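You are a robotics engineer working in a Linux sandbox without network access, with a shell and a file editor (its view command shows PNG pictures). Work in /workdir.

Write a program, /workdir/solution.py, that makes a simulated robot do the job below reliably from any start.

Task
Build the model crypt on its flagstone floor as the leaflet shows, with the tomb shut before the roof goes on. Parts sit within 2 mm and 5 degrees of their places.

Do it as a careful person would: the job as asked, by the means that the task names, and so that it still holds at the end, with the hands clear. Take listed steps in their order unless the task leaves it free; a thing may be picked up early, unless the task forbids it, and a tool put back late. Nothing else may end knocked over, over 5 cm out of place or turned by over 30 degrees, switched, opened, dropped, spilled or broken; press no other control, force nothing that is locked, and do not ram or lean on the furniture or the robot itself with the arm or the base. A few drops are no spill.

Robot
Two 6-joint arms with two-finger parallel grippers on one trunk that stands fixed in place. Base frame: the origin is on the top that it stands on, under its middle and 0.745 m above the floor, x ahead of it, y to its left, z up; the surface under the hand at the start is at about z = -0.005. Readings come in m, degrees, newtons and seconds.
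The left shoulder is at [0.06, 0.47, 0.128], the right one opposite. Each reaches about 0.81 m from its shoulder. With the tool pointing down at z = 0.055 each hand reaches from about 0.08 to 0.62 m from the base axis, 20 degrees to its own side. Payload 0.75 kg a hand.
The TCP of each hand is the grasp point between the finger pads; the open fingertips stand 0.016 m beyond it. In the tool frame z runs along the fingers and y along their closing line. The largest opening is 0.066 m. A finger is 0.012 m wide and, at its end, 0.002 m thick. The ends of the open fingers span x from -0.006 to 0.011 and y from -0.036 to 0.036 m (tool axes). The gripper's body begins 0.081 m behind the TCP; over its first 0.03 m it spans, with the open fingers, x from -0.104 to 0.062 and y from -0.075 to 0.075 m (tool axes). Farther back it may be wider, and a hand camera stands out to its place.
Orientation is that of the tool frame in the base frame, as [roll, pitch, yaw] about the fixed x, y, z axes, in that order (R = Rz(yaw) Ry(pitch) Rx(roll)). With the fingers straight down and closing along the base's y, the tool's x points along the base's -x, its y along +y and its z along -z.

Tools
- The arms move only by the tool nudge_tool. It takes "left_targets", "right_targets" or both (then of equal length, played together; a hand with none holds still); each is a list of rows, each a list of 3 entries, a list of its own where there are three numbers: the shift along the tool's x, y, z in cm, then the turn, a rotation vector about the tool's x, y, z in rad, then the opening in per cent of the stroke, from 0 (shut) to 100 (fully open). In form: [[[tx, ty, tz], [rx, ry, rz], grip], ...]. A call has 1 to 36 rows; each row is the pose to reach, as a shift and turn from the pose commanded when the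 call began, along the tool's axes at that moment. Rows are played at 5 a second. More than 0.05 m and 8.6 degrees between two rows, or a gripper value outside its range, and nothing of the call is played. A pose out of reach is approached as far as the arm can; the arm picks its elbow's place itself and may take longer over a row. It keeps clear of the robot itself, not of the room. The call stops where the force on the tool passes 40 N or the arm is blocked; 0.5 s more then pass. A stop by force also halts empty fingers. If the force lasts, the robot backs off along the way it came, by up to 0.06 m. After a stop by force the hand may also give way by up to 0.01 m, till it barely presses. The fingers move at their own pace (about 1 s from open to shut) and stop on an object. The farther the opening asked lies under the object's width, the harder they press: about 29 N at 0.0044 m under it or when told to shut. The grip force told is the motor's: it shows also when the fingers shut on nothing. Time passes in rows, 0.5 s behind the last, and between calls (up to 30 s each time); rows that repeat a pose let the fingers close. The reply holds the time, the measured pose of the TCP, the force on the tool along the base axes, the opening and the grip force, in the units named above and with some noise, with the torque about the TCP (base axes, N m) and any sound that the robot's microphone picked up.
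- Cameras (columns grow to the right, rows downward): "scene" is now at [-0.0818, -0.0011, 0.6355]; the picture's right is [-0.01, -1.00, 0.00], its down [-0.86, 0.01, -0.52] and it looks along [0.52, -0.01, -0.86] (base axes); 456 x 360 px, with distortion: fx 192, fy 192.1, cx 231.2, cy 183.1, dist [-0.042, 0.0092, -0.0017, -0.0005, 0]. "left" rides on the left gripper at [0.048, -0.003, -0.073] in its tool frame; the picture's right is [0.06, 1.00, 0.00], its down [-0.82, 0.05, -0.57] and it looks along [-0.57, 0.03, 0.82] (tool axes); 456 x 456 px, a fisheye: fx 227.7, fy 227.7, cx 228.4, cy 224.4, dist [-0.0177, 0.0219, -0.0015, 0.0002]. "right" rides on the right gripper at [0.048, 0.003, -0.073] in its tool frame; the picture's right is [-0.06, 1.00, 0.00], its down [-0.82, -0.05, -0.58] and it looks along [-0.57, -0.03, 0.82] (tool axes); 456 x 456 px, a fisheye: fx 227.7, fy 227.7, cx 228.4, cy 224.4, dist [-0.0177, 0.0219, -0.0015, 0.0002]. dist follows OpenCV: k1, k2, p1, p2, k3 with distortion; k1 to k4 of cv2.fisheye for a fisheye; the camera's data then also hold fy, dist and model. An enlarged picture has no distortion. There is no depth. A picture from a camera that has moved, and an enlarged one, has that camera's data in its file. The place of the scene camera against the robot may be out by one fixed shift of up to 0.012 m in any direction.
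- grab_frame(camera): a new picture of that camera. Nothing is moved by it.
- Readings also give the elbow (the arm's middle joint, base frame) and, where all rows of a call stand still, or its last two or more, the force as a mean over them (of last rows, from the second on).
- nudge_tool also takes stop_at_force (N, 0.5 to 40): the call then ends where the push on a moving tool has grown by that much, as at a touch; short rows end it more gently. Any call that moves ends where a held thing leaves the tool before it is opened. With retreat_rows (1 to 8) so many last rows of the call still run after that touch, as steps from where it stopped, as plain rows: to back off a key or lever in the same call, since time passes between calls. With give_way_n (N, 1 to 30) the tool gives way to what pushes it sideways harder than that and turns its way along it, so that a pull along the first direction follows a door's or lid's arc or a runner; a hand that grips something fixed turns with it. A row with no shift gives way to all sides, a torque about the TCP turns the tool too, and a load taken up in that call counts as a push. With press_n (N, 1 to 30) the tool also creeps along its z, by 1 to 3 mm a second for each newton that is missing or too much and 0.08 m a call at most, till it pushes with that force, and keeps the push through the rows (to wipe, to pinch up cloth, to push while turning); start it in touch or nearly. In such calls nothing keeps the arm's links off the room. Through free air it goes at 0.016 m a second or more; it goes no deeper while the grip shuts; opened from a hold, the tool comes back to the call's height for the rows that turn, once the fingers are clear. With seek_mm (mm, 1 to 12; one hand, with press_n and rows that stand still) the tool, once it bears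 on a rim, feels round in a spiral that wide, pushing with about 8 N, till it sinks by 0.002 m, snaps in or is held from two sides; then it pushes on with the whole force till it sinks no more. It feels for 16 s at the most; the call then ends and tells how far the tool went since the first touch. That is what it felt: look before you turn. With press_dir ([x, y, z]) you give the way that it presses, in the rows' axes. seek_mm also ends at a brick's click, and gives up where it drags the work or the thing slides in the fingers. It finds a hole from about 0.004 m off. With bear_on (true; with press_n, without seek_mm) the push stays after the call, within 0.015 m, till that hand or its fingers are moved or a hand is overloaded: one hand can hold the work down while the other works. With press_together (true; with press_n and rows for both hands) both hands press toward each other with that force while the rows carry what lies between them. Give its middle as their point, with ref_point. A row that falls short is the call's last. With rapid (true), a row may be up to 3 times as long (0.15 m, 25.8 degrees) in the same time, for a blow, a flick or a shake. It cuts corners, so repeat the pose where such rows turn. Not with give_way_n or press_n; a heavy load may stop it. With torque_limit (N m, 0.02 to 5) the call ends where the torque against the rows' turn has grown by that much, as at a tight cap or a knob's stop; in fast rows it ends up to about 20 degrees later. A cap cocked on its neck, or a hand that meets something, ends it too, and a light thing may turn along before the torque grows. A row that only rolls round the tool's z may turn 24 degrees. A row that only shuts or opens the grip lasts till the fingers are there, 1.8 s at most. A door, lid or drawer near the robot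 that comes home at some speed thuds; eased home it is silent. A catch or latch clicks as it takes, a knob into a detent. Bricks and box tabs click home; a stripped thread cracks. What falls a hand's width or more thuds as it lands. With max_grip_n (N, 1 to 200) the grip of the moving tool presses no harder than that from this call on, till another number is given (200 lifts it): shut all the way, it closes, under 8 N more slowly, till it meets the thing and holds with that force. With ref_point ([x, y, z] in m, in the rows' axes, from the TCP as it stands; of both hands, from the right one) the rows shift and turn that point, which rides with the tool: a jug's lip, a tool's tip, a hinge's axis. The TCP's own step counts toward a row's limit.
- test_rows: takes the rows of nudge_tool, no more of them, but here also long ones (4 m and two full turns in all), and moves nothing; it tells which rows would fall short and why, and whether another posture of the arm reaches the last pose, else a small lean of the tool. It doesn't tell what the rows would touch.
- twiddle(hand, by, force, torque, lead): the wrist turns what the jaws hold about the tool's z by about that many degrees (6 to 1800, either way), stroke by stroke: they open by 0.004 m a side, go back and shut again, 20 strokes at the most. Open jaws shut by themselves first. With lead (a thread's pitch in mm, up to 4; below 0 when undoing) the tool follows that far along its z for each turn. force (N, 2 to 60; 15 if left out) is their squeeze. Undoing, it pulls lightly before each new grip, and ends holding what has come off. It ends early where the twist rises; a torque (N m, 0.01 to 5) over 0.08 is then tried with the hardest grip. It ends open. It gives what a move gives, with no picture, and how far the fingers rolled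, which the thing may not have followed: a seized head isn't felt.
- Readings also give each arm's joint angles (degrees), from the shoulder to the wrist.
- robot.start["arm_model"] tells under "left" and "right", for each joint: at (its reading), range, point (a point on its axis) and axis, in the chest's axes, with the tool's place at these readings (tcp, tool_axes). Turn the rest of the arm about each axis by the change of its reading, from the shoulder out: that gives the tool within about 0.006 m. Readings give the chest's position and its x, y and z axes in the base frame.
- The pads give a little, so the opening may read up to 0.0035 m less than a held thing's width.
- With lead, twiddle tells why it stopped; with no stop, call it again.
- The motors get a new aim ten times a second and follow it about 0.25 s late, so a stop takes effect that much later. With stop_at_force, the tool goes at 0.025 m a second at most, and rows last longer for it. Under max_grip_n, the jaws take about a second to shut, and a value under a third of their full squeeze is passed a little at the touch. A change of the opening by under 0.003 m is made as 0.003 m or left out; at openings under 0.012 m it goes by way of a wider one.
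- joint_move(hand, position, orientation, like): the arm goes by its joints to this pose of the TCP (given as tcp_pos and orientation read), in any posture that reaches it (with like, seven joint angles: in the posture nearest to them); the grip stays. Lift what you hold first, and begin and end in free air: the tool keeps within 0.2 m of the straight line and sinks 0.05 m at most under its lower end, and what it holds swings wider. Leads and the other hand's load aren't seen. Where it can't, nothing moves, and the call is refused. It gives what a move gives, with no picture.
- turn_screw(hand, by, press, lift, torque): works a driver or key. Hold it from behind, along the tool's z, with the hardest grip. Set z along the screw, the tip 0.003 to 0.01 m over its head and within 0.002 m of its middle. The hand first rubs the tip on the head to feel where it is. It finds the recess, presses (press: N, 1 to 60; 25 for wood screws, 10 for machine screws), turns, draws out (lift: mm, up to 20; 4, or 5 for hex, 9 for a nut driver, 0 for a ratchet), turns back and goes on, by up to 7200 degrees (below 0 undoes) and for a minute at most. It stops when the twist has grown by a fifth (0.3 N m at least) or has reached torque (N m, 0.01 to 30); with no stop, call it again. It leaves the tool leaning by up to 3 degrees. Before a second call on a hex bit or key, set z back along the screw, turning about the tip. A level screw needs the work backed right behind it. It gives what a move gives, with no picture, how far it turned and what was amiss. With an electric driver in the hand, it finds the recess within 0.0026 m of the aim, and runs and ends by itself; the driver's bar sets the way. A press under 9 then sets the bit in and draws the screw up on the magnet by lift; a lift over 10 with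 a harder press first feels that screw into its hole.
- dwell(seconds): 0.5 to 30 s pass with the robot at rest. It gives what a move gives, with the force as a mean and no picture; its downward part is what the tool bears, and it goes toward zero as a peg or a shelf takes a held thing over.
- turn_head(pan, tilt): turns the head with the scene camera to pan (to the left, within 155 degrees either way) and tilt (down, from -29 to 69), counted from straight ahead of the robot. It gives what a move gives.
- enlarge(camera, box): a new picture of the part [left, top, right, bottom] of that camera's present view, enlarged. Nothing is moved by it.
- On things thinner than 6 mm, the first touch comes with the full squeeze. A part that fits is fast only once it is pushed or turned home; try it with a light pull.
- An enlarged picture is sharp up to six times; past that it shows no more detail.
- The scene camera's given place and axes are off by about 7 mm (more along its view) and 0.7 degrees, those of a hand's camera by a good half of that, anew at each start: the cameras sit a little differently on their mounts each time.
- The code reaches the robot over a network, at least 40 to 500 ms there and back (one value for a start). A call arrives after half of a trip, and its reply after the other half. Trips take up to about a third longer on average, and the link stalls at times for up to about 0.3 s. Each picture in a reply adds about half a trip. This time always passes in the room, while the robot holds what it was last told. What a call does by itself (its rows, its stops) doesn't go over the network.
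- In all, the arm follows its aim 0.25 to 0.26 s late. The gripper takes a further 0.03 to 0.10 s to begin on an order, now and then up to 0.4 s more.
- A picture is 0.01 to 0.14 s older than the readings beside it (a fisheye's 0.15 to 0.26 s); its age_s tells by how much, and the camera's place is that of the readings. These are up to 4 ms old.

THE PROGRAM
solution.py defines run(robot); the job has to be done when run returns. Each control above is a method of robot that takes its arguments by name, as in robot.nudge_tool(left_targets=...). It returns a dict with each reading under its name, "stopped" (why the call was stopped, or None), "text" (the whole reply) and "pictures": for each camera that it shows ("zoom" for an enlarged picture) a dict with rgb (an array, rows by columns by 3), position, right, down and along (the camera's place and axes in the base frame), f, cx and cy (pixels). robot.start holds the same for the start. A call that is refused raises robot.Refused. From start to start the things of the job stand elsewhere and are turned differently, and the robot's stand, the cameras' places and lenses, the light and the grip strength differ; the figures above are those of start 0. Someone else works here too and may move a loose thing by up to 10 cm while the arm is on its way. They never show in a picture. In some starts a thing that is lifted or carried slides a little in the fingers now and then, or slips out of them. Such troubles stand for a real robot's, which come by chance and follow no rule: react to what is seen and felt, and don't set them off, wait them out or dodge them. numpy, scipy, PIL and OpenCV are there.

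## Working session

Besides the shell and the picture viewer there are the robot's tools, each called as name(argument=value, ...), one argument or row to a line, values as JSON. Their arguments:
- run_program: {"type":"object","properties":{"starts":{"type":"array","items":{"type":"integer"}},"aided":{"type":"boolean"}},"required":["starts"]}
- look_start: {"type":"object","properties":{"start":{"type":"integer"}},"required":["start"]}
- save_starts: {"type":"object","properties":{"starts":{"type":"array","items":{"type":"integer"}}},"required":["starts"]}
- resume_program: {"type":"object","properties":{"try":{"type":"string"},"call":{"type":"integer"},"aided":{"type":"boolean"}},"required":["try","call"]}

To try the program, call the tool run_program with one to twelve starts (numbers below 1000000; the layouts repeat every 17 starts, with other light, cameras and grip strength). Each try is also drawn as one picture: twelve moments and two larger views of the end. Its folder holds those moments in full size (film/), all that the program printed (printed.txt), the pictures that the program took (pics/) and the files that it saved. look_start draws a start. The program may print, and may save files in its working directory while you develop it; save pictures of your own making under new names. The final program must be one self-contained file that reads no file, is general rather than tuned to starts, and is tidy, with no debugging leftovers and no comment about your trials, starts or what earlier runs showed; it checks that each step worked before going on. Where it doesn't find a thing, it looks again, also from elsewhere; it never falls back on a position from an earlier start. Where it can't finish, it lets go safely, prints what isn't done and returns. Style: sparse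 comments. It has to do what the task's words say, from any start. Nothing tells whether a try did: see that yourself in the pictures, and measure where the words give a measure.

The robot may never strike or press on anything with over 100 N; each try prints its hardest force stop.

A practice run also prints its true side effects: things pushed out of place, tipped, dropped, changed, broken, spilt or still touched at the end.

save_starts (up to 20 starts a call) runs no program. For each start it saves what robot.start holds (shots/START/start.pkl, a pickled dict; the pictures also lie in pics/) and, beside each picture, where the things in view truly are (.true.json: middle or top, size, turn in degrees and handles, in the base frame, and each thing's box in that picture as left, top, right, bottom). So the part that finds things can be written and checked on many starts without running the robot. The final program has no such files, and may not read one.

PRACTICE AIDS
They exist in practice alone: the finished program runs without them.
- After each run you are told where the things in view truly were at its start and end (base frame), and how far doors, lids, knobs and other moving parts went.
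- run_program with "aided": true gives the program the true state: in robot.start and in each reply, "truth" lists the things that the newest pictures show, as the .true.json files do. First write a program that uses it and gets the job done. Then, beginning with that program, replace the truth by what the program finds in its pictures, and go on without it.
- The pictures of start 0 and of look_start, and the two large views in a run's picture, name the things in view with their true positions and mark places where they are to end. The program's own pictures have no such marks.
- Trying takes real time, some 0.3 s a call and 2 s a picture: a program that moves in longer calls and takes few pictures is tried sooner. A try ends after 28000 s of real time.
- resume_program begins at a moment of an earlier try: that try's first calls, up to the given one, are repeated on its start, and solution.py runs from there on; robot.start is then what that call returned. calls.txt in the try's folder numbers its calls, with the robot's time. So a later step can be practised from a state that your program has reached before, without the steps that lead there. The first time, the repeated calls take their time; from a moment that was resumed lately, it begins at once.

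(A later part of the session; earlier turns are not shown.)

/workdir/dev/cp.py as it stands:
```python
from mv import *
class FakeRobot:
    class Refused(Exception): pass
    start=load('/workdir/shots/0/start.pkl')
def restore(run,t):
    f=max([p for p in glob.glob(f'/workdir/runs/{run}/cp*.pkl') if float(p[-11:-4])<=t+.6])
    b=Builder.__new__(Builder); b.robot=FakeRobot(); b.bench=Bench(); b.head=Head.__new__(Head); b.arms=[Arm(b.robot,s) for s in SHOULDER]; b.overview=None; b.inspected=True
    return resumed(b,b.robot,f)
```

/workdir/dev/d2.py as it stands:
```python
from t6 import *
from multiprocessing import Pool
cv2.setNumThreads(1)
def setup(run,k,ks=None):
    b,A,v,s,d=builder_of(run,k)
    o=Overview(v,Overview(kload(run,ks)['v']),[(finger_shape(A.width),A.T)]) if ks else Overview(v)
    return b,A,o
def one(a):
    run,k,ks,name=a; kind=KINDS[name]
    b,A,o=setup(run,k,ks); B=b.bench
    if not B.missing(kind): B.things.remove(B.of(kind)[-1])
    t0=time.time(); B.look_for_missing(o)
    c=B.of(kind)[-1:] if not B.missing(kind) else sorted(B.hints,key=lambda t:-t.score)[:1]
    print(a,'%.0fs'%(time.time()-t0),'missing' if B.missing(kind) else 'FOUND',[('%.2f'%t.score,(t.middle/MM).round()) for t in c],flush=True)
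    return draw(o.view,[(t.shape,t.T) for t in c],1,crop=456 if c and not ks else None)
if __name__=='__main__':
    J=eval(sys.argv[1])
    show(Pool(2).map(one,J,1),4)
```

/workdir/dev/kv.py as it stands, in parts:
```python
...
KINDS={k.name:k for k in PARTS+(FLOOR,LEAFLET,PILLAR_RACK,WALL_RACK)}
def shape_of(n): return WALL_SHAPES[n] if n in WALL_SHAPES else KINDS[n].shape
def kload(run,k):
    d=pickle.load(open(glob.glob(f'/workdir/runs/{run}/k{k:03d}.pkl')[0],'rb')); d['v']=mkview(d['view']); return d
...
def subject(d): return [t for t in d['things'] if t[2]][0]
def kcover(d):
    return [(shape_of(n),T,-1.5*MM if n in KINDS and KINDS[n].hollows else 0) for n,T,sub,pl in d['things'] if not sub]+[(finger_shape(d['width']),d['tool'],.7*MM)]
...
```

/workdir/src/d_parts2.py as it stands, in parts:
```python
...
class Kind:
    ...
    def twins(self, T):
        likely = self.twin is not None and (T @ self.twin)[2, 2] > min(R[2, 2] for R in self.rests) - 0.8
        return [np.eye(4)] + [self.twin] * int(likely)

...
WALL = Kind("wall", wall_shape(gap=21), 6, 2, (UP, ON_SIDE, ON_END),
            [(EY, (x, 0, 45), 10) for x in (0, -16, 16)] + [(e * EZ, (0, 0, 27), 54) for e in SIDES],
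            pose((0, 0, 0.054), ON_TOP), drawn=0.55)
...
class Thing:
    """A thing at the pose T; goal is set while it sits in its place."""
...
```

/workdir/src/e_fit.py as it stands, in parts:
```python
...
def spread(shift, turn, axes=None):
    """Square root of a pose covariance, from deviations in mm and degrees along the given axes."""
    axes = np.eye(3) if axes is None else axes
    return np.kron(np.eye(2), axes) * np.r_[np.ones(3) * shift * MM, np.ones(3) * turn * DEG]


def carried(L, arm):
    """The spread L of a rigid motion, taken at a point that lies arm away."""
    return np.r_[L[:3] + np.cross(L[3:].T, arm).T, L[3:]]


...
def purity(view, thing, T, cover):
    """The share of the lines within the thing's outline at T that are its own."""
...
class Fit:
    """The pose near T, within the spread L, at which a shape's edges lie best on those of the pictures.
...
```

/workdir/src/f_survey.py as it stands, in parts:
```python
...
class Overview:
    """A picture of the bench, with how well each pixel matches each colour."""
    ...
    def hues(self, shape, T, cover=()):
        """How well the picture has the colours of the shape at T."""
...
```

```bash
cd /workdir && sed -n 301,560p src/i_build.py; cat src/z_dev.py; cat dev/mishap.py; cat dev/exp10.py; cat dev/ed.py
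```

```text
        self.move(arm, shifted(planned, EZ * rise), STROKE)
        view = arm.look(ball(thing.middle, thing.shape.radius + 0.015))
        self.identify(arm, view, thing)
        if leg.goal and not thing.tries and np.all(misfit(thing, thing.T, leg.end) < (3, 3, 5)):
            thing.goal, thing.tries = leg.goal, 1
            self.inspect()
            return False
        self.check_neighbours(arm, view, thing)
        T = thing.T @ leg.G
        tier, change = Terrain(self.bench, [thing]).tiers(T[None], widths)[0], delta(planned, T)
        if tier > max(planned_tier, 1) or norm(change[3:]) > 10 * DEG or not np.isfinite(strain(arm, T[None], widths)[0]):
            return False
        above = shifted(T, EZ * (arm.T[2, 3] - T[2, 3] - 5 * MM))
        clear = apply(thing.T, thing.shape.vertices)[:, 2].max() - apply(T, TIP)[2] + 3 * MM
        near = shifted(T, EZ * (clear + 4 * MM)) if tier else T
        arm.travel(arm.line(arm.T, above) + arm.line(above, near), pace=0.012, wait=2,
                   opening=min(leg.width + 2 * TIERS[tier][0], STROKE))
        if tier:
            self.hover(arm, shifted(T, EZ * clear), TIP[None], 1.1 * MM)
            arm.follow(arm.line(arm.T, moved(T, arm.bias)), pace=0.006)
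        view = arm.look(ball(thing.middle, thing.shape.radius))
        fit = self.sight(arm, view, thing, thing.T, spread(1, (0.3, 0.3, 0.8)))
        note('  down', tier, fit.score, delta(thing.T, fit.T) / U, delta(T, arm.T) / U)  #dev
        if fit.score < 0.28:
            raise Trouble("the %s is not between the fingers" % thing.name)
        if norm((fit.T @ leg.G - arm.T)[:3, 3]) > 1.8 * MM:
            self.hover(arm, fit.T @ leg.G, TIP[None], 1.4 * MM)
        error = delta(pose(TIP), inv(arm.T) @ fit.T @ leg.G @ pose(TIP))
        arm.grip(0, 4)
        note('  grip', arm.width / MM, error / U)  #dev
        if not -4.5 * MM < arm.width - leg.width < 1.5 * MM:
            arm.grip(min(max(arm.width, leg.width) + 6 * MM, STROKE))
            raise Trouble("the fingers did not close on the " + thing.name)
        arm.held, arm.hold = thing, moved(pose(TIP), error * (1, 0, 1, 0, 1, 0)) @ pose(-TIP) @ inv(leg.G)
        return True

    def look_below(self, arm, end):
        shape = arm.held.shape
        return arm.look(np.r_[apply(arm.T @ arm.hold, shape.vertices), ball(end[:3, 3], shape.radius + 0.025)])

    def guided(self, goal, thing):
        """The goal's pose, shifted and turned toward the parts that take the thing."""
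        floor = self.bench.floor.T
        ideal = thing.kind.nearest(floor @ goal.T, thing.T)
        meant, found = [], []
        for host in (t for t in self.bench.things if t.goal in goal.hosts):
            place = host.kind.nearest(floor @ host.goal.T, host.T)
            pts = [(0, 0, 0.056)] if host.kind is PILLAR else apply(inv(place), ball(ideal[:3, 3], 0.02))
            meant += list(apply(place, pts))
            found += list(apply(host.T, pts))
        if not meant:
            return ideal
        a, b = meant - np.mean(meant, 0), found - np.mean(found, 0)
        turn = np.cross(a, b)[:, 2].sum() / (np.sum(a[:, :2] ** 2) + 1e-9)
        return moved(ideal, 0.7 * np.r_[(np.mean(found, 0) - np.mean(meant, 0))[:2], 0, 0, 0, turn])

    def take_aim(self, arm, goal, hosts=()):
        """The tool pose that seats the held part, and how far above their seat the part's corners are."""
        thing = arm.held
        view = self.look_below(arm, self.bench.floor.T @ goal.T)
        self.check_crypt(arm, view)
        self.check_hold(arm, view, self.side_sights(arm))
        for host in self.bench.built:
            if host.goal in hosts and self.check_seated(arm, view, host) < -0.35 and not self.inspected:
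                raise Trouble("the %s may be out of its place" % host.name)
        end = self.guided(goal, thing)
        T = end @ inv(arm.hold)
        if Terrain(self.bench, [thing]).slack(T[None], arm.width + MM, (0, 0, 0, 0))[0] < -3 * MM:
            raise Trouble("the %s slid too far in the fingers" % thing.name)
        return T, (apply(thing.T, thing.shape.vertices) - apply(end, thing.shape.vertices))[:, 2]

    def seat(self, arm, goal):
        """Pushes on as long as the part sinks, and tells whether it got home."""
        last, stalls = np.inf, 0
        while True:
            T, heights = self.take_aim(arm, goal)
            top, astray = heights.max(), delta(T, arm.T)[:2]
            note('  seat', top / MM, heights.mean() / MM, delta(T, arm.T) / U)  #dev
            stalls, last = stalls + (top > last - MM), min(top, last)
            if heights.mean() < (1.3 + 0.45 * stalls) * MM and top < 2.8 * MM:
                self.lower(arm, T, -3.5 * MM)
                return True
            inside = top < max(goal.entry - 5 * MM, 2.8 * MM)
            if top > goal.entry - np.clip(norm(astray), 0.4 * MM, 1.2 * MM) or stalls > 2 * inside:
                return False
            arm.bias[:2] -= bool(stalls) * np.clip(astray, -MM, MM)
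            self.lower(arm, T, max(top - (30 if inside else 7) * MM, -5 * MM), (4 + 3 * stalls) * MM)

    def insert(self, arm, goal, end):
        thing = arm.held
        self.move(arm, shifted(end @ inv(arm.hold), EZ * (goal.entry + 0.012)))
        foot = thing.shape.vertices[thing.shape.vertices[:, 2] < thing.shape.low[2] + MM]
        inward = unit((SHOULDER[arm.side] - end[:3, 3]) * (1, 1, 0))
        for attempt in range(12):
            T, _ = self.take_aim(arm, goal, goal.hosts)
            around = rz(2.4 * attempt) @ EX * 0.7 * MM * math.sqrt(max(attempt - 1, 0))
            self.hover(arm, shifted(T, around + EZ * (goal.entry + 2 * MM)), apply(arm.hold, foot), 0.85 * MM)
            self.inspected = False
            # In one quick stroke the part is in before the arm can stray; a pressed arm gives way outward.
            stroke = MM * inward + EZ * (T[2, 3] + goal.entry - 6.5 * MM - arm.T[2, 3])
            arm.follow([arm.joints(moved(shifted(arm.T, stroke), arm.bias))])
            if self.seat(arm, goal):
                note('INSERTED', thing.name, attempt + 1)  #dev
                return
            arm.rise(T[2, 3] + goal.entry + 8 * MM - arm.T[2, 3], 0.004)
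        raise Trouble("the %s does not go in" % thing.name)

    def release(self, arm):
        thing, T = arm.held, arm.T
        thing.T = T @ arm.hold
        tier = Terrain(self.bench, [thing]).tiers(shifted(T, 2 * MM * EZ)[None], np.array([arm.width + MM]))[0]
        arm.follow([arm.q], rest=0)
        arm.held = None
        arm.grip(min(arm.width + MM + 2 * TIERS[min(tier, 2)][0], STROKE), 3)
        arm.rise(0.045)

    def set_down(self, arm, T, rise):
        """Lowers the part onto the bench, which it should meet at the tool pose T."""
        end = T @ arm.hold
        self.move(arm, shifted(T, rise * EZ))
        with contextlib.suppress(Trouble):
            self.check_hold(arm, self.look_below(arm, end))
        T = end @ inv(arm.hold)
        if self.lower(arm, T, 8 * MM) < 12 * MM:
            self.lower(arm, T, -5 * MM, 2.5 * MM)
        self.release(arm)

    def carry_out(self, leg):
        arm, thing = leg.arm, leg.thing
        note('LEG', arm.side, thing.name, 'to', leg.goal and leg.goal.T[:3, 3] / MM, leg.cost, np.arccos(-np.array([(X @ leg.G)[2, 2] for X in (leg.start, leg.end)]).clip(-1, 1)) / DEG)  #dev
        if not self.pick(leg):
            return
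        mishap(self, leg)  #dev
        if not leg.goal:
            return self.set_down(arm, leg.end @ inv(arm.hold), 0.015)
        self.insert(arm, leg.goal, leg.end)
        thing.goal, thing.tries = leg.goal, thing.tries + 1
        self.release(arm)
        view = arm.look(ball(thing.middle, thing.shape.radius + 0.025))
        self.check_crypt(arm, view)
        seated = self.check_seated(arm, view, thing)
        keep('seated', view, self, arm, thing, thing.T)  #dev
        if seated <= 0:
            self.inspect()

    # recovering

    def withdraw(self, arm):
        """Gets the hand off the work, and finds out whether it still holds its part."""
        if arm.halt:
            arm.back_off()
        elif arm.held and arm.T[2, 3] < 0.15:
            arm.rise(0.15 - arm.T[2, 3], 0.006)
        if arm.held:
            arm.grip(0, 5)
            arm.held.goal, arm.held.T = None, arm.T @ arm.hold
            if arm.width < 4 * MM:
                print("The %s slipped out." % arm.held.name)
                self.bench.forget(arm.held)
                arm.held, self.inspected = None, False

    def put_away(self, arm):
        """Puts what the hand holds down in a free place."""
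        terrain = Terrain(self.bench, [arm.held])
        places = stopovers(arm.held.kind, [arm], terrain)
        tools = np.concatenate([place.poses for place in places]) @ inv(arm.hold)
        widths = np.full(len(tools), arm.width)
        cost = strain(arm, tools, widths) + 4 * tools[:, 2, 2] + 4.0 ** terrain.tiers(tools, widths)
        cost += np.repeat([place.extra for place in places], arm.held.kind.fold)
        self.set_down(arm, tools[cost.argmin()], 0.03)

    def take_stock(self, setbacks):
        for arm in self.arms:
            self.withdraw(arm)
        self.survey()
        for arm in self.arms:
            if arm.held:
                self.put_away(arm)
        for arm in self.arms[::-1]:
            if setbacks % 5 == 4:
                arm.unlearn()
            if not arm.calibrated:
                self.calibrate(arm)
        self.hunt((0, 25, -25)[setbacks // 2 % 3])
        if not self.inspected:
            self.inspect()

    # the whole

    def open_goals(self):
        done = [t.goal for t in self.bench.things]
        return [goal for goal in GOALS if goal not in done]

    def advance(self):
        """Makes one move of the leaflet's first unfinished step."""
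        todo = self.open_goals()
        if not self.inspected and (not todo or todo[0].name == "roof"):
            return self.inspect()
        goals = [goal for step in STEPS for goal in step if todo[0] in step and goal in todo]
        leg = next_leg(self.bench, self.arms, goals)
        try:
            self.carry_out(leg)
        except Trouble:
            self.bench.failures.append(((leg.end if leg.arm.held else leg.start) @ leg.G, 4 if leg.arm.halt == SHORT else 0.7))
            raise

    def build(self):
        fewest, setbacks, idle, upset = len(GOALS), 0, 0, True
        while idle < 20 and (self.open_goals() or not self.inspected):
            idle += 1
            try:
                if upset:
                    self.take_stock(setbacks)
                    upset = False
                checkpoint(self)  #dev
                self.advance()
            except (Trouble, self.robot.Refused) as trouble:
                print("Looking again:", trouble)
                setbacks, upset = setbacks + 1, True
            if len(self.open_goals()) < fewest:
                fewest, setbacks, idle = len(self.open_goals()), 0, 0

    def finish(self):
        for arm in 2 * self.arms:
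            with contextlib.suppress(Trouble, self.robot.Refused):
                self.withdraw(arm)
                if arm.held:
                    self.put_away(arm)
                self.park(arm)


def run(robot):
    builder = Builder(robot)
    builder = resumed(builder, robot)  #dev
    try:
        builder.build()
    finally:
        builder.finish()
    left = builder.open_goals()
    print("Not done: " + ", ".join(goal.name for goal in left) if left else "The crypt is built.")


import pickle, time, os  #dev
np.set_printoptions(linewidth=220, suppress=True, precision=1)  #dev
U = np.r_[[MM] * 3, [DEG] * 3]  #dev
DEV = {'n': 0, 'b': None, 'cp': 0}  #dev
def clock():  #dev
    return max(a.reply['clock'] for a in DEV['b'].arms) if DEV['b'] else 0  #dev
def note(*a):  #dev
    print('%.0f' % clock(), *['%.2f' % x if isinstance(x, (float, np.floating)) else '[' + ' '.join('%.1f' % v for v in x) + ']' if isinstance(x, np.ndarray) else x for x in a], flush=True)  #dev
def keep(tag, view, b, arm, thing=None, T=None):  #dev
    DEV['n'] += 1  #dev
    pickle.dump(dict(tag=tag, view=dict(view.__dict__, soft=None), things=[(t.name, t.T, t is thing, bool(t.goal)) for t in b.bench.things], T=T, mat=(b.bench.mat, b.bench.mat_half), tool=arm and arm.T, width=arm and arm.width), open('k%03d.pkl' % DEV['n'], 'wb'))  #dev
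    return 'k%d' % DEV['n']  #dev
def moves(a, before, aims):  #dev
    import sys; names = [sys._getframe(k).f_code.co_name for k in (2, 3, 4)]  #dev
    pickle.dump(dict(side=a.side, q0=before[0], aim0=before[1], aims=np.array(aims), q=a.q, learnt=a.learnt.copy(), band=a.band(a.q), clock=a.reply['clock'], by=names, force=a.reply[a.side + '_ft_force'], torque=a.reply[a.side + '_torque'], held=a.held and a.held.name), open('moves.pkl', 'ab'))  #dev
def checkpoint(b):  #dev
    arms = [{k: v for k, v in a.__dict__.items() if k not in ('robot', 'reply')} for a in b.arms]  #dev
    things = [(t.kind.name, t.name, t.T, None, GOALS.index(t.goal) if t.goal else None) for t in b.bench.things]  #dev
    pickle.dump((arms, things, dict(b.bench.__dict__, things=[], mistakes=[]), b.head.fix), open('cp%07.1f.pkl' % clock(), 'wb'))  #dev
def resumed(b, robot, path=None):  #dev
    DEV['b'] = b  #dev
    if path or robot.start['clock'] > 1:  #dev
        arms, things, bench, b.head.fix = pickle.load(open(path or '/workdir/dev/resume.pkl', 'rb'))  #dev
        for a, d in zip(b.arms, arms): a.__dict__.update(d)  #dev
        b.bench.__dict__.update(bench)  #dev
        for kind, name, T, L, goal in things:  #dev
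            t = Thing({k.name: k for k in PARTS + (FLOOR, LEAFLET, PILLAR_RACK, WALL_RACK)}[kind], T)  #dev
            t.name, t.shape, t.goal = name, WALL_SHAPES.get(name, t.shape), None if goal is None else GOALS[goal]  #dev
            b.bench.things.append(t)  #dev
    return b  #dev
def mishap(b, leg): pass  #dev
_run = run  #dev
def run(robot):  #dev
    import traceback  #dev
    if robot.start['clock'] > 1: robot.start = dict(robot.dwell(seconds=1), pictures={s: robot.grab_frame(camera=s)['pictures'][s] for s in SHOULDER})  #dev
    try: _run(robot)  #dev
    except Exception: print(traceback.format_exc())  #dev
    print(' ' * 2000)  #dev
MIS={'rng':np.random.default_rng(),'seen':[],'n':0}
ODDS={'wall':.25,'pillar':.1,'tomb':.4,'well':.4,'lid':.5,'roof':.5,'battlement':.3,'brazier':.3}
def mishap(b,leg):
    rng,arm,t=MIS['rng'],leg.arm,leg.thing
    if not leg.goal or leg.goal in MIS['seen']: return
    MIS['seen'].append(leg.goal)
    if rng.random()>ODDS[t.kind.name]: return
    path=route(arm,shifted(leg.end@inv(arm.hold),EZ*(leg.goal.entry+.012)),Terrain(b.bench,[t]))
    k=int(rng.uniform(.15,.95)*len(path))
    arm.travel(path[:max(k-3,1)],rest=0)
    note('MISHAP',t.name,apply(arm.tool(path[k])@arm.hold,t.shape.middle)/MM)
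    arm.travel(path[max(k-3,1):k+1],opening=arm.width+5*MM,rest=3)
    raise Trouble('mishap')
def _run(robot):
    b=resumed(Builder(robot),robot)
    for a in b.arms: a.aim=None; a.back_off()
    b.bench.forget(b.bench.of(LID)[0])
    b.survey()
    for swing in (0,25): 
        for t in b.bench.of(LID): b.bench.forget(t)
        b.examine(np.array(SPOT),swing)
import glob
def _p(p): return glob.glob('/workdir/src/'+p+'*.py')[0] if '/' not in p and '.' not in p else p
def sub(p,a,b):
    p=_p(p); s=open(p).read(); assert a in s,(p,a); open(p,'w').write(s.replace(a,b))
def span(p,a,z,b):
    p=_p(p); s=open(p).read(); i=s.index(a); j=s.index(z,i) if z else len(s); open(p,'w').write(s[:i]+b+s[j:])
```

```bash
cd /workdir && cat dev/pu.py dev/kv.py dev/lib.py dev/t6.py dev/d4.py; ls runs
```

```text
from t6 import *
from scipy.spatial import cKDTree
from multiprocessing import Pool
cv2.setNumThreads(1)
def contours(self):
    if not hasattr(self,'_c'):
        power = np.hypot(*[norm(cv2.Scharr(self.soft, -1, i, 1 - i, scale=1 / 32)) for i in (0, 1)])
        faint = self.grain + self.soft.mean(2) / 80
        v,u=np.nonzero((cv2.Canny(self.soft.astype(np.uint8), 20, 30) > 0)&(power>1.5*faint))
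        self._c=np.c_[u,v], 1/(1+(4*faint[v,u]/power[v,u])**2)
    return self._c
def purity(view,shape,T,cover,dbg=False):
    eye=view.T[:3,3]; pixel=norm(apply(T,shape.middle)-eye)/view.f
    marks=apply(T,shape.seen(apply(inv(T),eye),2*pixel)[:,:3])
    uv,w=contours(view); m=view.project(marks)
    near=np.all((uv>m.min(0)-3)&(uv<m.max(0)+3),1); uv,w=uv[near],w[near]
    gap,k=cKDTree(m).query(uv)
    rays=unit(view.rays(uv))
    own=gap<1.5+0.6*MM/pixel
    inside=covered(eye,eye+2*rays,[(shape,T,0)])
    w=w*~covered(eye,eye+rays*norm(marks[k]-eye)[:,None],cover)
    if dbg: return uv,w,own,inside
    return w@own/(w@(own|inside)+5)
def one(a):
    run,k=a; d=kload(run,k)
    if d['tag']!='identify': return
    n=subject(d)[0]; sh=shape_of(n); cover=kcover(d)
    f=Fit(sh,d['T'],spread(.1,.1),[(d['v'],cover)],False,True)
    return n,run,k,f.score,purity(d['v'],sh,d['T'],cover)
if __name__=='__main__':
    jobs=[]
    for p in sorted(glob.glob('/workdir/runs/02[357]*/printed.txt')):
        jobs+=[(p.split('/')[-2],int(l.split()[-1][1:])) for l in open(p) if ' identify ' in l]
    R=[r for r in Pool(2).map(one,jobs) if r]
    for n in sorted({r[0] for r in R}):
        X=sorted([r for r in R if r[0]==n],key=lambda r:r[4]); a=np.array([r[3:] for r in X])
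        print(n,len(X),'score',np.percentile(a[:,0],[0,10,50,90]),'pur',np.percentile(a[:,1],[0,10,50,90]),[(r[1][-3:],r[2],round(r[3],2),round(r[4],2)) for r in X[:(16 if n=='lid' else 3)]])
from lib import *
KINDS={k.name:k for k in PARTS+(FLOOR,LEAFLET,PILLAR_RACK,WALL_RACK)}
def shape_of(n): return WALL_SHAPES[n] if n in WALL_SHAPES else KINDS[n].shape
def kload(run,k):
    d=pickle.load(open(glob.glob(f'/workdir/runs/{run}/k{k:03d}.pkl')[0],'rb')); d['v']=mkview(d['view']); return d
def kdraw(d,s=2,lines=True):
    v=d['v']; items=[(shape_of(n),d['T'] if sub and d['T'] is not None else T) for n,T,sub,pl in d['things'] if n!='leaflet']
    cover=[(sh,T,-0.5*MM) for sh,T in items]
    if d['tool'] is not None: cover.append((finger_shape(d['width']),d['tool'],-.2*MM)); items.append(cover[-1][:2])
    return draw(v,items if lines else [],s,cover)
def subject(d): return [t for t in d['things'] if t[2]][0]
def kcover(d):
    return [(shape_of(n),T,-1.5*MM if n in KINDS and KINDS[n].hollows else 0) for n,T,sub,pl in d['things'] if not sub]+[(finger_shape(d['width']),d['tool'],.7*MM)]
def kcrop(d,size=480,T=None,shape=None):
    v=d['v']; sh=shape or shape_of(subject(d)[0]); T=d['T'] if T is None else T
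    uv=v.project(apply(T,sh.vertices)); s=size/(np.ptp(uv,axis=0).max()+40)
    im=draw(v,[(sh,T)],s,[(a,b,-.3*MM) for a,b,c in kcover(d)],crop=size)
    return np.pad(im,((0,size-im.shape[0]),(0,size-im.shape[1]),(0,0)))
if __name__=='__main__':
    run=sys.argv[1]; s=float(sys.argv[2]); cols=int(sys.argv[3])
    show([kdraw(kload(run,abs(int(k))),s,int(k)>0) for k in sys.argv[4:]],cols)
import os; os.environ["OMP_NUM_THREADS"]=os.environ["OPENBLAS_NUM_THREADS"]="1"
import glob,pickle,sys,time
for _f in sorted(glob.glob('/workdir/src/*.py')): exec(compile(open(_f).read(),_f,'exec'))
np.set_printoptions(linewidth=200,suppress=True,precision=2)
from mont import mont
def load(p): return pickle.load(open(glob.glob(p)[0],'rb'))
def save(rgb,name='a',s=1):
    if s!=1: rgb=cv2.resize(rgb,None,fx=s,fy=s,interpolation=cv2.INTER_CUBIC if s>1 else cv2.INTER_AREA)
    cv2.imwrite(f'/workdir/pics/{name}.png',rgb[...,::-1] if rgb.ndim==3 else rgb)
def draw(view,items,s=2,cover=(),img=None,crop=None,gain=1):
    im=cv2.resize(np.clip(view.rgb*float(gain),0,255).astype(np.uint8),None,fx=s,fy=s,interpolation=cv2.INTER_CUBIC) if img is None else img
    allp=[]
    for k,(sh,T) in enumerate(items):
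        eye=view.T[:3,3]
        m=sh.seen(apply(inv(T),eye),2.5*norm(T[:3,3]-eye)/view.f); pts=apply(T,m[:,:3])
        for o,P,g in cover: pts=pts[~o.hides(apply(inv(P),eye),apply(inv(P),pts),g)]
        uv=(view.project(pts)+.5)*s-.5; allp.append(uv)
        for u,v in uv.round().astype(int):
            if 0<=u<im.shape[1] and 0<=v<im.shape[0]: im[v:v+2,u:u+2]=[(255,0,0),(0,255,0),(255,0,255),(255,255,0)][k%4]
    if crop:
        p=np.concatenate(allp); c=((p.min(0)+p.max(0))/2-crop/2).astype(int); c=np.clip(c,0,np.maximum(np.array(im.shape[1::-1])-crop,0))
        im=im[c[1]:c[1]+crop,c[0]:c[0]+crop]
    return np.ascontiguousarray(im)
def show(ims,cols,name='a',s=1): mont([np.ascontiguousarray(i[...,::-1]) for i in ims],cols,f'/workdir/pics/{name}.png',s)
def rd(r,h): return pose(r[h+'_tcp_pos'],Rotation.from_euler('xyz',r[h+'_orientation'],degrees=True).as_matrix())
def bundle(build,par,free,obs,iters=(3,2,1.5,1,1,.8),prior=1.5):
    """obs: list of [T,L,sights]; estimates par[free]."""
    import copy
    p0=dict(par)
    for blur in iters:
        sh=build(**par); alts=[build(**dict(par,**{k:par[k]+0.01})) for k in free]
        E0=np.array(sh.edges); H=np.eye(len(free))/prior**2; b=np.array([p0[k]-par[k] for k in free])/prior**2; back=[]
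        for o in obs:
            T,L,sights=o; A=0; B=0
            for v,cover in sights:
                e=Edges(v,sh,T,int(3*blur+2),cover,3000)
                if e.n<8: continue
                P=e.marks[:,:3]; d=E0[:,3:6]-E0[:,:3]; t=np.clip(np.einsum('nek,ek->ne',P[:,None]-E0[:,:3],d)/np.sum(d*d,1),0,1)
                i=norm(E0[:,:3]+t[...,None]*d-P[:,None]).argmin(1); t=t[np.arange(e.n),i][:,None]
                Jp=np.array([np.sum((((np.array(a.edges)-E0)[i,:3]*(1-t)+(np.array(a.edges)-E0)[i,3:6]*t)@T[:3,:3].T)*e.J[:,:3],1)/0.01 for a in alts]).T
                e.J=np.c_[e.J@L,Jp]; h,g=e.equations(np.zeros(e.J.shape[1]),blur); A=A+h/(2*blur)**2; B=B+g/(2*blur)**2
            n=L.shape[1]; K=np.linalg.inv(A[:n,:n]+np.eye(n))
            H+=A[n:,n:]-A[n:,:n]@K@A[:n,n:]; b+=B[n:]-A[n:,:n]@K@B[:n]; back.append((K,A[:n,n:],B[:n]))
        dp=np.linalg.solve(H,b)
        for k,d in zip(free,dp): par[k]+=d
        for o,(K,C,B) in zip(obs,back): o[0]=moved(o[0],o[1]@K@(B-C@dp))
    sd=np.sqrt(np.diag(np.linalg.inv(H)))
    print(' '.join('%s=%.2f(%.2f)'%(k,par[k],s) for k,s in zip(free,sd)))
    return build(**par)
def mkview(d):
    v=View(dict(rgb=d['rgb'],f=d['f'],cx=d['c'][0],cy=d['c'][1],position=d['T'][:3,3],right=d['T'][:3,0],down=d['T'][:3,1],along=d['T'][:3,2])); v.q=d.get('q'); return v
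U=np.r_[[MM]*3,[DEG]*3]
from cp import *
from kv import *
import lib
lib.keep=lambda *a: ''
def builder_of(run,k):
    d=kload(run,k); b=Builder.__new__(Builder); b.bench=Bench(); b.robot=FakeRobot(); b.arms=[Arm(b.robot,s) for s in SHOULDER]; lib.DEV['b']=b
    b.bench.mat,b.bench.mat_half=d['mat']; s=None
    for n,T,sub,pl in d['things']:
        t=Thing(KINDS.get(n,WALL),T); t.name,t.shape,t.goal=n,shape_of(n),pl or None; b.bench.things.append(t)
        if sub: s=t
    class A: held=None; T=d['tool']; width=d['width']
    return b,A,d['v'],s,d
if __name__=='__main__':
  for run in sys.argv[1:]:
    for l in open(f'/workdir/runs/{run}/printed.txt'):
        if ' identify ' in l and float(l.split('[')[0].split()[-3])<.5:
            print('OLD',l.strip()); b,A,v,s,d=builder_of(run,int(l.split()[-1][1:])); t0=time.time()
            try: b.identify(A,v,s)
            except Trouble as e: print(e)
from d2 import *
import lib
lib.note=lambda *a:None
def one(a):
    run,ks,K,name,true=a; kind=KINDS[name]; t0=time.time()
    S=[setup(run,k,ks) for k in K]; B=S[0][0].bench
    if not B.missing(kind): B.things.remove(B.of(kind)[-1])
    sus=B.confirm([s[2] for s in S])
    good=[norm(t.middle/MM-true)<7 for t in sus]
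    r=sorted(sus,key=lambda t:-t.score)
    rest=[t for t in r if norm(t.middle-r[0].middle)>4*MM or misfit(t,t.T,r[0].T)[2]>15]
    print(run[-3:],K,'%.0fs'%(time.time()-t0),''.join('X' if g and t.score>.33 else 'x' if g else '.' for g,t in zip(good,sus)),[('%.2f'%t.score,(t.middle/MM).round()) for t in r[:1]+rest[:2]],flush=True)
    return draw(S[0][2].view,[(t.shape,t.T) for t in r[:1]],1)
J=[('027_start119',18,(19,20,21),'lid',(430,12,35)),('027_start128',18,(19,24,31),'lid',(446,262,38)),('027_start123',145,(141,142,143),'lid',(421,75,35)),('027_start123',145,(146,147,148),'lid',(421,75,35)),('027_start123',145,(144,147,143),'lid',(421,75,35)),('027_start128',18,(21,25,26),'lid',(446,262,38))]
if __name__=='__main__':
    show(Pool(2).map(one,eval(sys.argv[1]) if sys.argv[1:] else J,1),4)
002_start1
003_start15
004_start15
005_start15
006_start14
006_start15
007_start15
008_start20
008_start21
008_start27
008_start30
008_start31
009_start15
010_start102
010_start103
010_start104
010_start105
010_start106
010_start107
010_start108
010_start109
010_start110
010_start111
010_start112
010_start113
011_start114
011_start115
011_start116
011_start117
011_start118
012_start107
013_start107
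014_start102
014_start103
015_start102
015_start103
016_start102
017_start102
018_start102
018_start103
019_start104
019_start105
020_start112
020_start114
020_start115
020_start116
021_start114
022_start114
023_start106
023_start107
023_start108
023_start109
023_start114
024_start107
025_start107
025_start110
025_start111
025_start113
025_start117
025_start118
026_start110
027_start119
027_start123
027_start128
027_start130
028_start123
029_start123
030_start123
031_start123
032_start119
033_start128
```

```bash
cd /workdir/dev && cat > pu2.py <<'E'
from t6 import *
from multiprocessing import Pool
cv2.setNumThreads(1)
def one(run):
    ks=[int(l.split()[-1][1:]) for l in open(f'/workdir/runs/{run}/printed.txt') if ' identify ' in l]
    like=Overview(kload(run,1)['v']); R=[]
    for k in ks:
        d=kload(run,k)
        if d['tag']!='identify': continue
        n=subject(d)[0]; sh=shape_of(n); cover=kcover(d); kind=KINDS.get(n,WALL); t=Thing(kind,d['T']); t.shape=sh
        o=Overview(d['v'],like); row=[]
        for tw in (kind.twins(d['T'])+[None])[:2]:
            if tw is None: row+=[0,0,0]; continue
            T=d['T']@tw
            f=Fit(sh,T,carried(spread(1.5,1),-T[:3,:3]@sh.middle),[(d['v'],cover)],True,True)
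            row+=[f.score,purity(d['v'],t,f.T,cover),o.hues(sh,f.T,cover)]
        R.append((kind.name,run,k,*row,d['T'][2,2]))
    return R
if __name__=='__main__':
    R=sum(Pool(2).map(one,[p.split('/')[-2] for p in sorted(glob.glob('/workdir/runs/02[0357]*/printed.txt'))],1),[])
    pickle.dump(R,open('pu2.pkl','wb'))
    for n in sorted({r[0] for r in R}):
        X=sorted([r for r in R if r[0]==n],key=lambda r:r[3]*r[4]*min(r[5]+.25,1)); a=np.array([r[3:] for r in X])
        print(n,len(X),*[np.percentile(a[:,i],[0,10,50,90]) for i in range(3)],[(r[1][-3:],r[2],*[round(float(x),2) for x in r[3:6]]) for r in X[:(20 if n=='lid' else 4)]])
        X=sorted([r for r in X if r[6]],key=lambda r:r[3]*r[4]*min(r[5]+.25,1)-r[6]*r[7]*min(r[8]+.25,1))
        print('   twin',[(r[1][1:3]+r[1][-4:],r[2],*[round(float(x),2) for x in r[3:]]) for r in X[:5]])
E
timeout 550 python3 pu2.py
```

```text
battlement 33 [0.52 0.54 0.63 0.69] [1. 1. 1. 1.] [0.   0.2  0.69 1.  ] [('107', 153, 0.75, 1.0, 0.0), ('106', 165, 0.62, 1.0, 0.2), ('116', 116, 0.75, 1.0, 0.13), ('114', 146, 0.68, 1.0, 0.18)]
   twin []
brazier 42 [0.28 0.54 0.62 0.7 ] [1. 1. 1. 1.] [0.   0.75 0.83 0.96] [('130', 175, 0.28, 1.0, 0.0), ('107', 153, 0.54, 1.0, 0.66), ('130', 188, 0.5, 1.0, 0.75), ('113', 161, 0.51, 1.0, 0.77)]
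   twin []
lid 28 [0.37 0.39 0.61 0.64] [0.61 0.78 1.   1.  ] [0.   0.24 0.83 1.  ] [('128', 29, 0.55, 1.0, 0.0), ('128', 21, 0.37, 0.67, 0.33), ('128', 28, 0.39, 0.82, 0.22), ('128', 25, 0.41, 0.81, 0.24), ('123', 144, 0.38, 0.61, 0.61), ('128', 27, 0.39, 0.72, 0.49), ('112', 15, 0.63, 1.0, 0.24), ('128', 26, 0.42, 0.9, 0.59), ('128', 22, 0.44, 0.81, 0.72), ('114', 10, 0.64, 1.0, 0.52), ('110', 18, 0.64, 1.0, 0.53), ('114', 14, 0.64, 1.0, 0.55), ('111', 14, 0.59, 1.0, 1.0), ('130', 19, 0.59, 1.0, 1.0), ('107', 18, 0.6, 1.0, 0.99), ('118', 14, 0.63, 1.0, 0.71), ('128', 17, 0.6, 1.0, 1.0), ('107', 14, 0.6, 1.0, 1.0), ('108', 16, 0.6, 1.0, 1.0), ('113', 14, 0.61, 1.0, 1.0)]
   twin []
pillar 131 [0.24 0.47 0.53 0.66] [0.73 0.99 1.   1.  ] [0.14 0.69 1.   1.  ] [('110', 68, 0.28, 0.73, 0.14), ('112', 79, 0.31, 0.78, 0.27), ('112', 54, 0.24, 0.74, 0.91), ('112', 113, 0.33, 0.86, 0.62)]
   twin [('20t116', 17, 0.6, 1.0, 1.0, 0.62, 1.0, 1.0, -0.0), ('23t109', 66, 0.53, 1.0, 0.7, 0.53, 1.0, 0.71, -0.01), ('25t110', 68, 0.28, 0.73, 0.14, 0.26, 0.74, 0.13, -0.0), ('20t112', 46, 0.52, 1.0, 0.65, 0.49, 1.0, 0.69, 0.0), ('23t107', 50, 0.65, 1.0, 1.0, 0.64, 1.0, 1.0, 0.0)]
roof 16 [0.55 0.58 0.64 0.68] [0.96 0.98 1.   1.  ] [0.56 0.6  0.76 0.92] [('130', 153, 0.63, 0.96, 0.56), ('112', 182, 0.6, 1.0, 0.62), ('113', 137, 0.67, 0.96, 0.58), ('108', 139, 0.59, 0.99, 0.67)]
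   twin [('27t130', 153, 0.63, 0.96, 0.56, 0.57, 0.86, 0.57, 1.0), ('25t113', 137, 0.67, 0.96, 0.58, 0.59, 0.86, 0.58, 1.0), ('20t112', 182, 0.6, 1.0, 0.62, 0.52, 0.9, 0.62, 1.0), ('23t108', 139, 0.59, 0.99, 0.67, 0.52, 0.88, 0.67, 1.0), ('25t118', 132, 0.55, 1.0, 0.77, 0.48, 0.88, 0.76, 1.0)]
tomb 20 [0.73 0.76 0.8  0.85] [0.97 1.   1.   1.  ] [0.   0.   0.3  0.82] [('113', 2, 0.76, 1.0, 0.0), ('130', 2, 0.79, 1.0, 0.0), ('114', 2, 0.79, 1.0, 0.0), ('114', 2, 0.8, 1.0, 0.0)]
   twin [('20t114', 2, 0.79, 1.0, 0.0, 0.53, 0.64, 0.0, 1.0), ('23t114', 2, 0.8, 1.0, 0.0, 0.53, 0.65, 0.0, 1.0), ('25t113', 2, 0.76, 1.0, 0.0, 0.46, 0.66, 0.0, 1.0), ('27t130', 2, 0.79, 1.0, 0.0, 0.45, 0.7, 0.0, 1.0), ('20t115', 3, 0.78, 1.0, 0.05, 0.56, 0.65, 0.05, 1.0)]
wall 109 [0.52 0.57 0.63 0.68] [1. 1. 1. 1.] [0.   0.06 0.87 0.96] [('111', 70, 0.61, 1.0, 0.0), ('130', 90, 0.61, 1.0, 0.0), ('109', 136, 0.63, 1.0, 0.0), ('116', 81, 0.65, 1.0, 0.0)]
   twin [('27t130', 115, 0.65, 1.0, 1.0, 0.55, 1.0, 1.0, -0.0), ('27t130', 140, 0.65, 1.0, 1.0, 0.53, 1.0, 1.0, -0.0), ('27t130', 138, 0.63, 1.0, 0.92, 0.54, 0.94, 0.73, -0.0), ('27t130', 113, 0.63, 1.0, 0.91, 0.48, 1.0, 0.74, -0.0)]
well 21 [0.54 0.64 0.71 0.78] [0.96 0.98 1.   1.  ] [0.4  0.46 0.81 1.  ] [('114', 6, 0.71, 1.0, 0.4), ('114', 8, 0.71, 1.0, 0.42), ('106', 12, 0.73, 1.0, 0.46), ('119', 11, 0.54, 1.0, 0.98)]
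   twin [('27t119', 11, 0.54, 1.0, 0.98, 0.65, 1.0, 0.98, -0.0), ('27t128', 11, 0.62, 1.0, 1.0, 0.59, 0.97, 0.99, -0.01), ('20t114', 6, 0.71, 1.0, 0.4, 0.59, 0.64, 0.57, 1.0), ('23t114', 8, 0.71, 1.0, 0.42, 0.6, 0.64, 0.57, 1.0), ('23t106', 12, 0.73, 1.0, 0.46, 0.62, 0.61, 0.48, 1.0)]
```

```bash
cd /workdir/dev && cat > wb.py <<'E'
from t6 import *
for run in ('025_start113','027_start130'):
    like=Overview(kload(run,1)['v']); side=None; print(run,like.white)
    for l in open(f'/workdir/runs/{run}/printed.txt'):
        if ' LEG ' in l: side=l.split()[2]
        if ' identify ' in l:
            k=int(l.split()[-1][1:]); d=kload(run,k); o=Overview(d['v'],like); px=d['v'].soft.reshape(-1,3); px=px[np.argsort(px[:,0]/(px[:,2]+1))]
            print(side,subject(d)[0],o.white.round(),np.median(px[:len(px)//8],0).round(),np.percentile(px[:,1],97).round())
E
python3 wb.py | sort -s -k1,1 | head -70
```

```text
025_start113 [135.44 131.9  131.45]
027_start130 [133.06 133.92 136.35]
left tomb [73. 78. 87.] [54. 67. 94.] 170.0
left well [124. 119. 112.] [ 72.  93. 117.] 177.0
left lid [143. 139. 139.] [57. 71. 99.] 221.0
left pillar [98. 92. 90.] [ 79.  90. 118.] 189.0
left pillar [ 96.  96. 101.] [53. 65. 92.] 171.0
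left pillar [158. 158. 167.] [227. 196. 169.] 208.0
left pillar [150. 148. 153.] [101. 117. 153.] 200.0
left plain wall [103. 113. 146.] [56. 69. 97.] 180.0
left window wall [126. 124. 119.] [60. 71. 97.] 181.0
left barred wall [101.  95. 101.] [53. 63. 87.] 191.0
left tomb [55. 61. 70.] [34. 46. 68.] 145.0
left tomb [75. 75. 73.] [107. 102.  95.] 199.0
left well [145. 141. 138.] [120. 132. 153.] 202.0
left lid [140. 138. 133.] [50. 63. 90.] 218.0
left lid [69. 68. 65.] [31. 40. 60.] 170.0
left pillar [89. 85. 83.] [ 73.  84. 105.] 190.0
left pillar [83. 86. 89.] [44. 55. 78.] 166.0
left pillar [147. 148. 148.] [ 99. 116. 147.] 200.0
left pillar [66. 76. 78.] [30. 40. 59.] 159.0
left pillar [144. 147. 154.] [213. 187. 154.] 191.0
left plain wall [ 95. 105. 129.] [44. 57. 83.] 181.0
left window wall [151. 142. 136.] [43. 53. 75.] 185.0
left window wall [131. 124. 109.] [163. 153. 143.] 186.0
left barred wall [87. 86. 87.] [41. 51. 73.] 186.0
left barred wall [139. 138. 133.] [51. 63. 88.] 194.0
left barred wall [139. 133. 118.] [63. 73. 62.] 192.0
right pillar [104. 100.  97.] [51. 64. 94.] 205.0
right pillar [92. 93. 95.] [49. 63. 91.] 187.0
right window wall [68. 72. 86.] [33. 43. 64.] 173.0
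right plain wall [115. 113. 113.] [51. 66. 95.] 184.0
right door wall [104. 104. 107.] [50. 64. 93.] 191.0
right roof [120. 139. 148.] [38. 48. 70.] 217.0
right battlement [86. 87. 91.] [37. 47. 69.] 183.0
right battlement [47. 52. 62.] [32. 42. 63.] 164.0
right brazier [57. 59. 62.] [38. 48. 71.] 117.0
right brazier [66. 69. 75.] [39. 50. 74.] 130.0
right pillar [84. 85. 83.] [38. 49. 69.] 186.0
right pillar [81. 80. 78.] [40. 53. 77.] 173.0
right pillar [83. 78. 70.] [118. 113. 104.] 186.0
right window wall [62. 65. 76.] [29. 38. 57.] 175.0
right plain wall [101. 101. 101.] [47. 58. 81.] 165.0
right window wall [146. 155. 156.] [44. 55. 77.] 200.0
right door wall [ 98.  98. 101.] [49. 62. 86.] 185.0
right roof [105. 122. 127.] [27. 36. 53.] 196.0
right battlement [84. 86. 86.] [34. 45. 64.] 191.0
right battlement [116. 120. 122.] [35. 46. 68.] 175.0
right brazier [60. 67. 75.] [32. 43. 64.] 119.0
right brazier [51. 53. 55.] [33. 43. 63.] 122.0
right brazier [50. 55. 61.] [30. 41. 62.] 136.0
```

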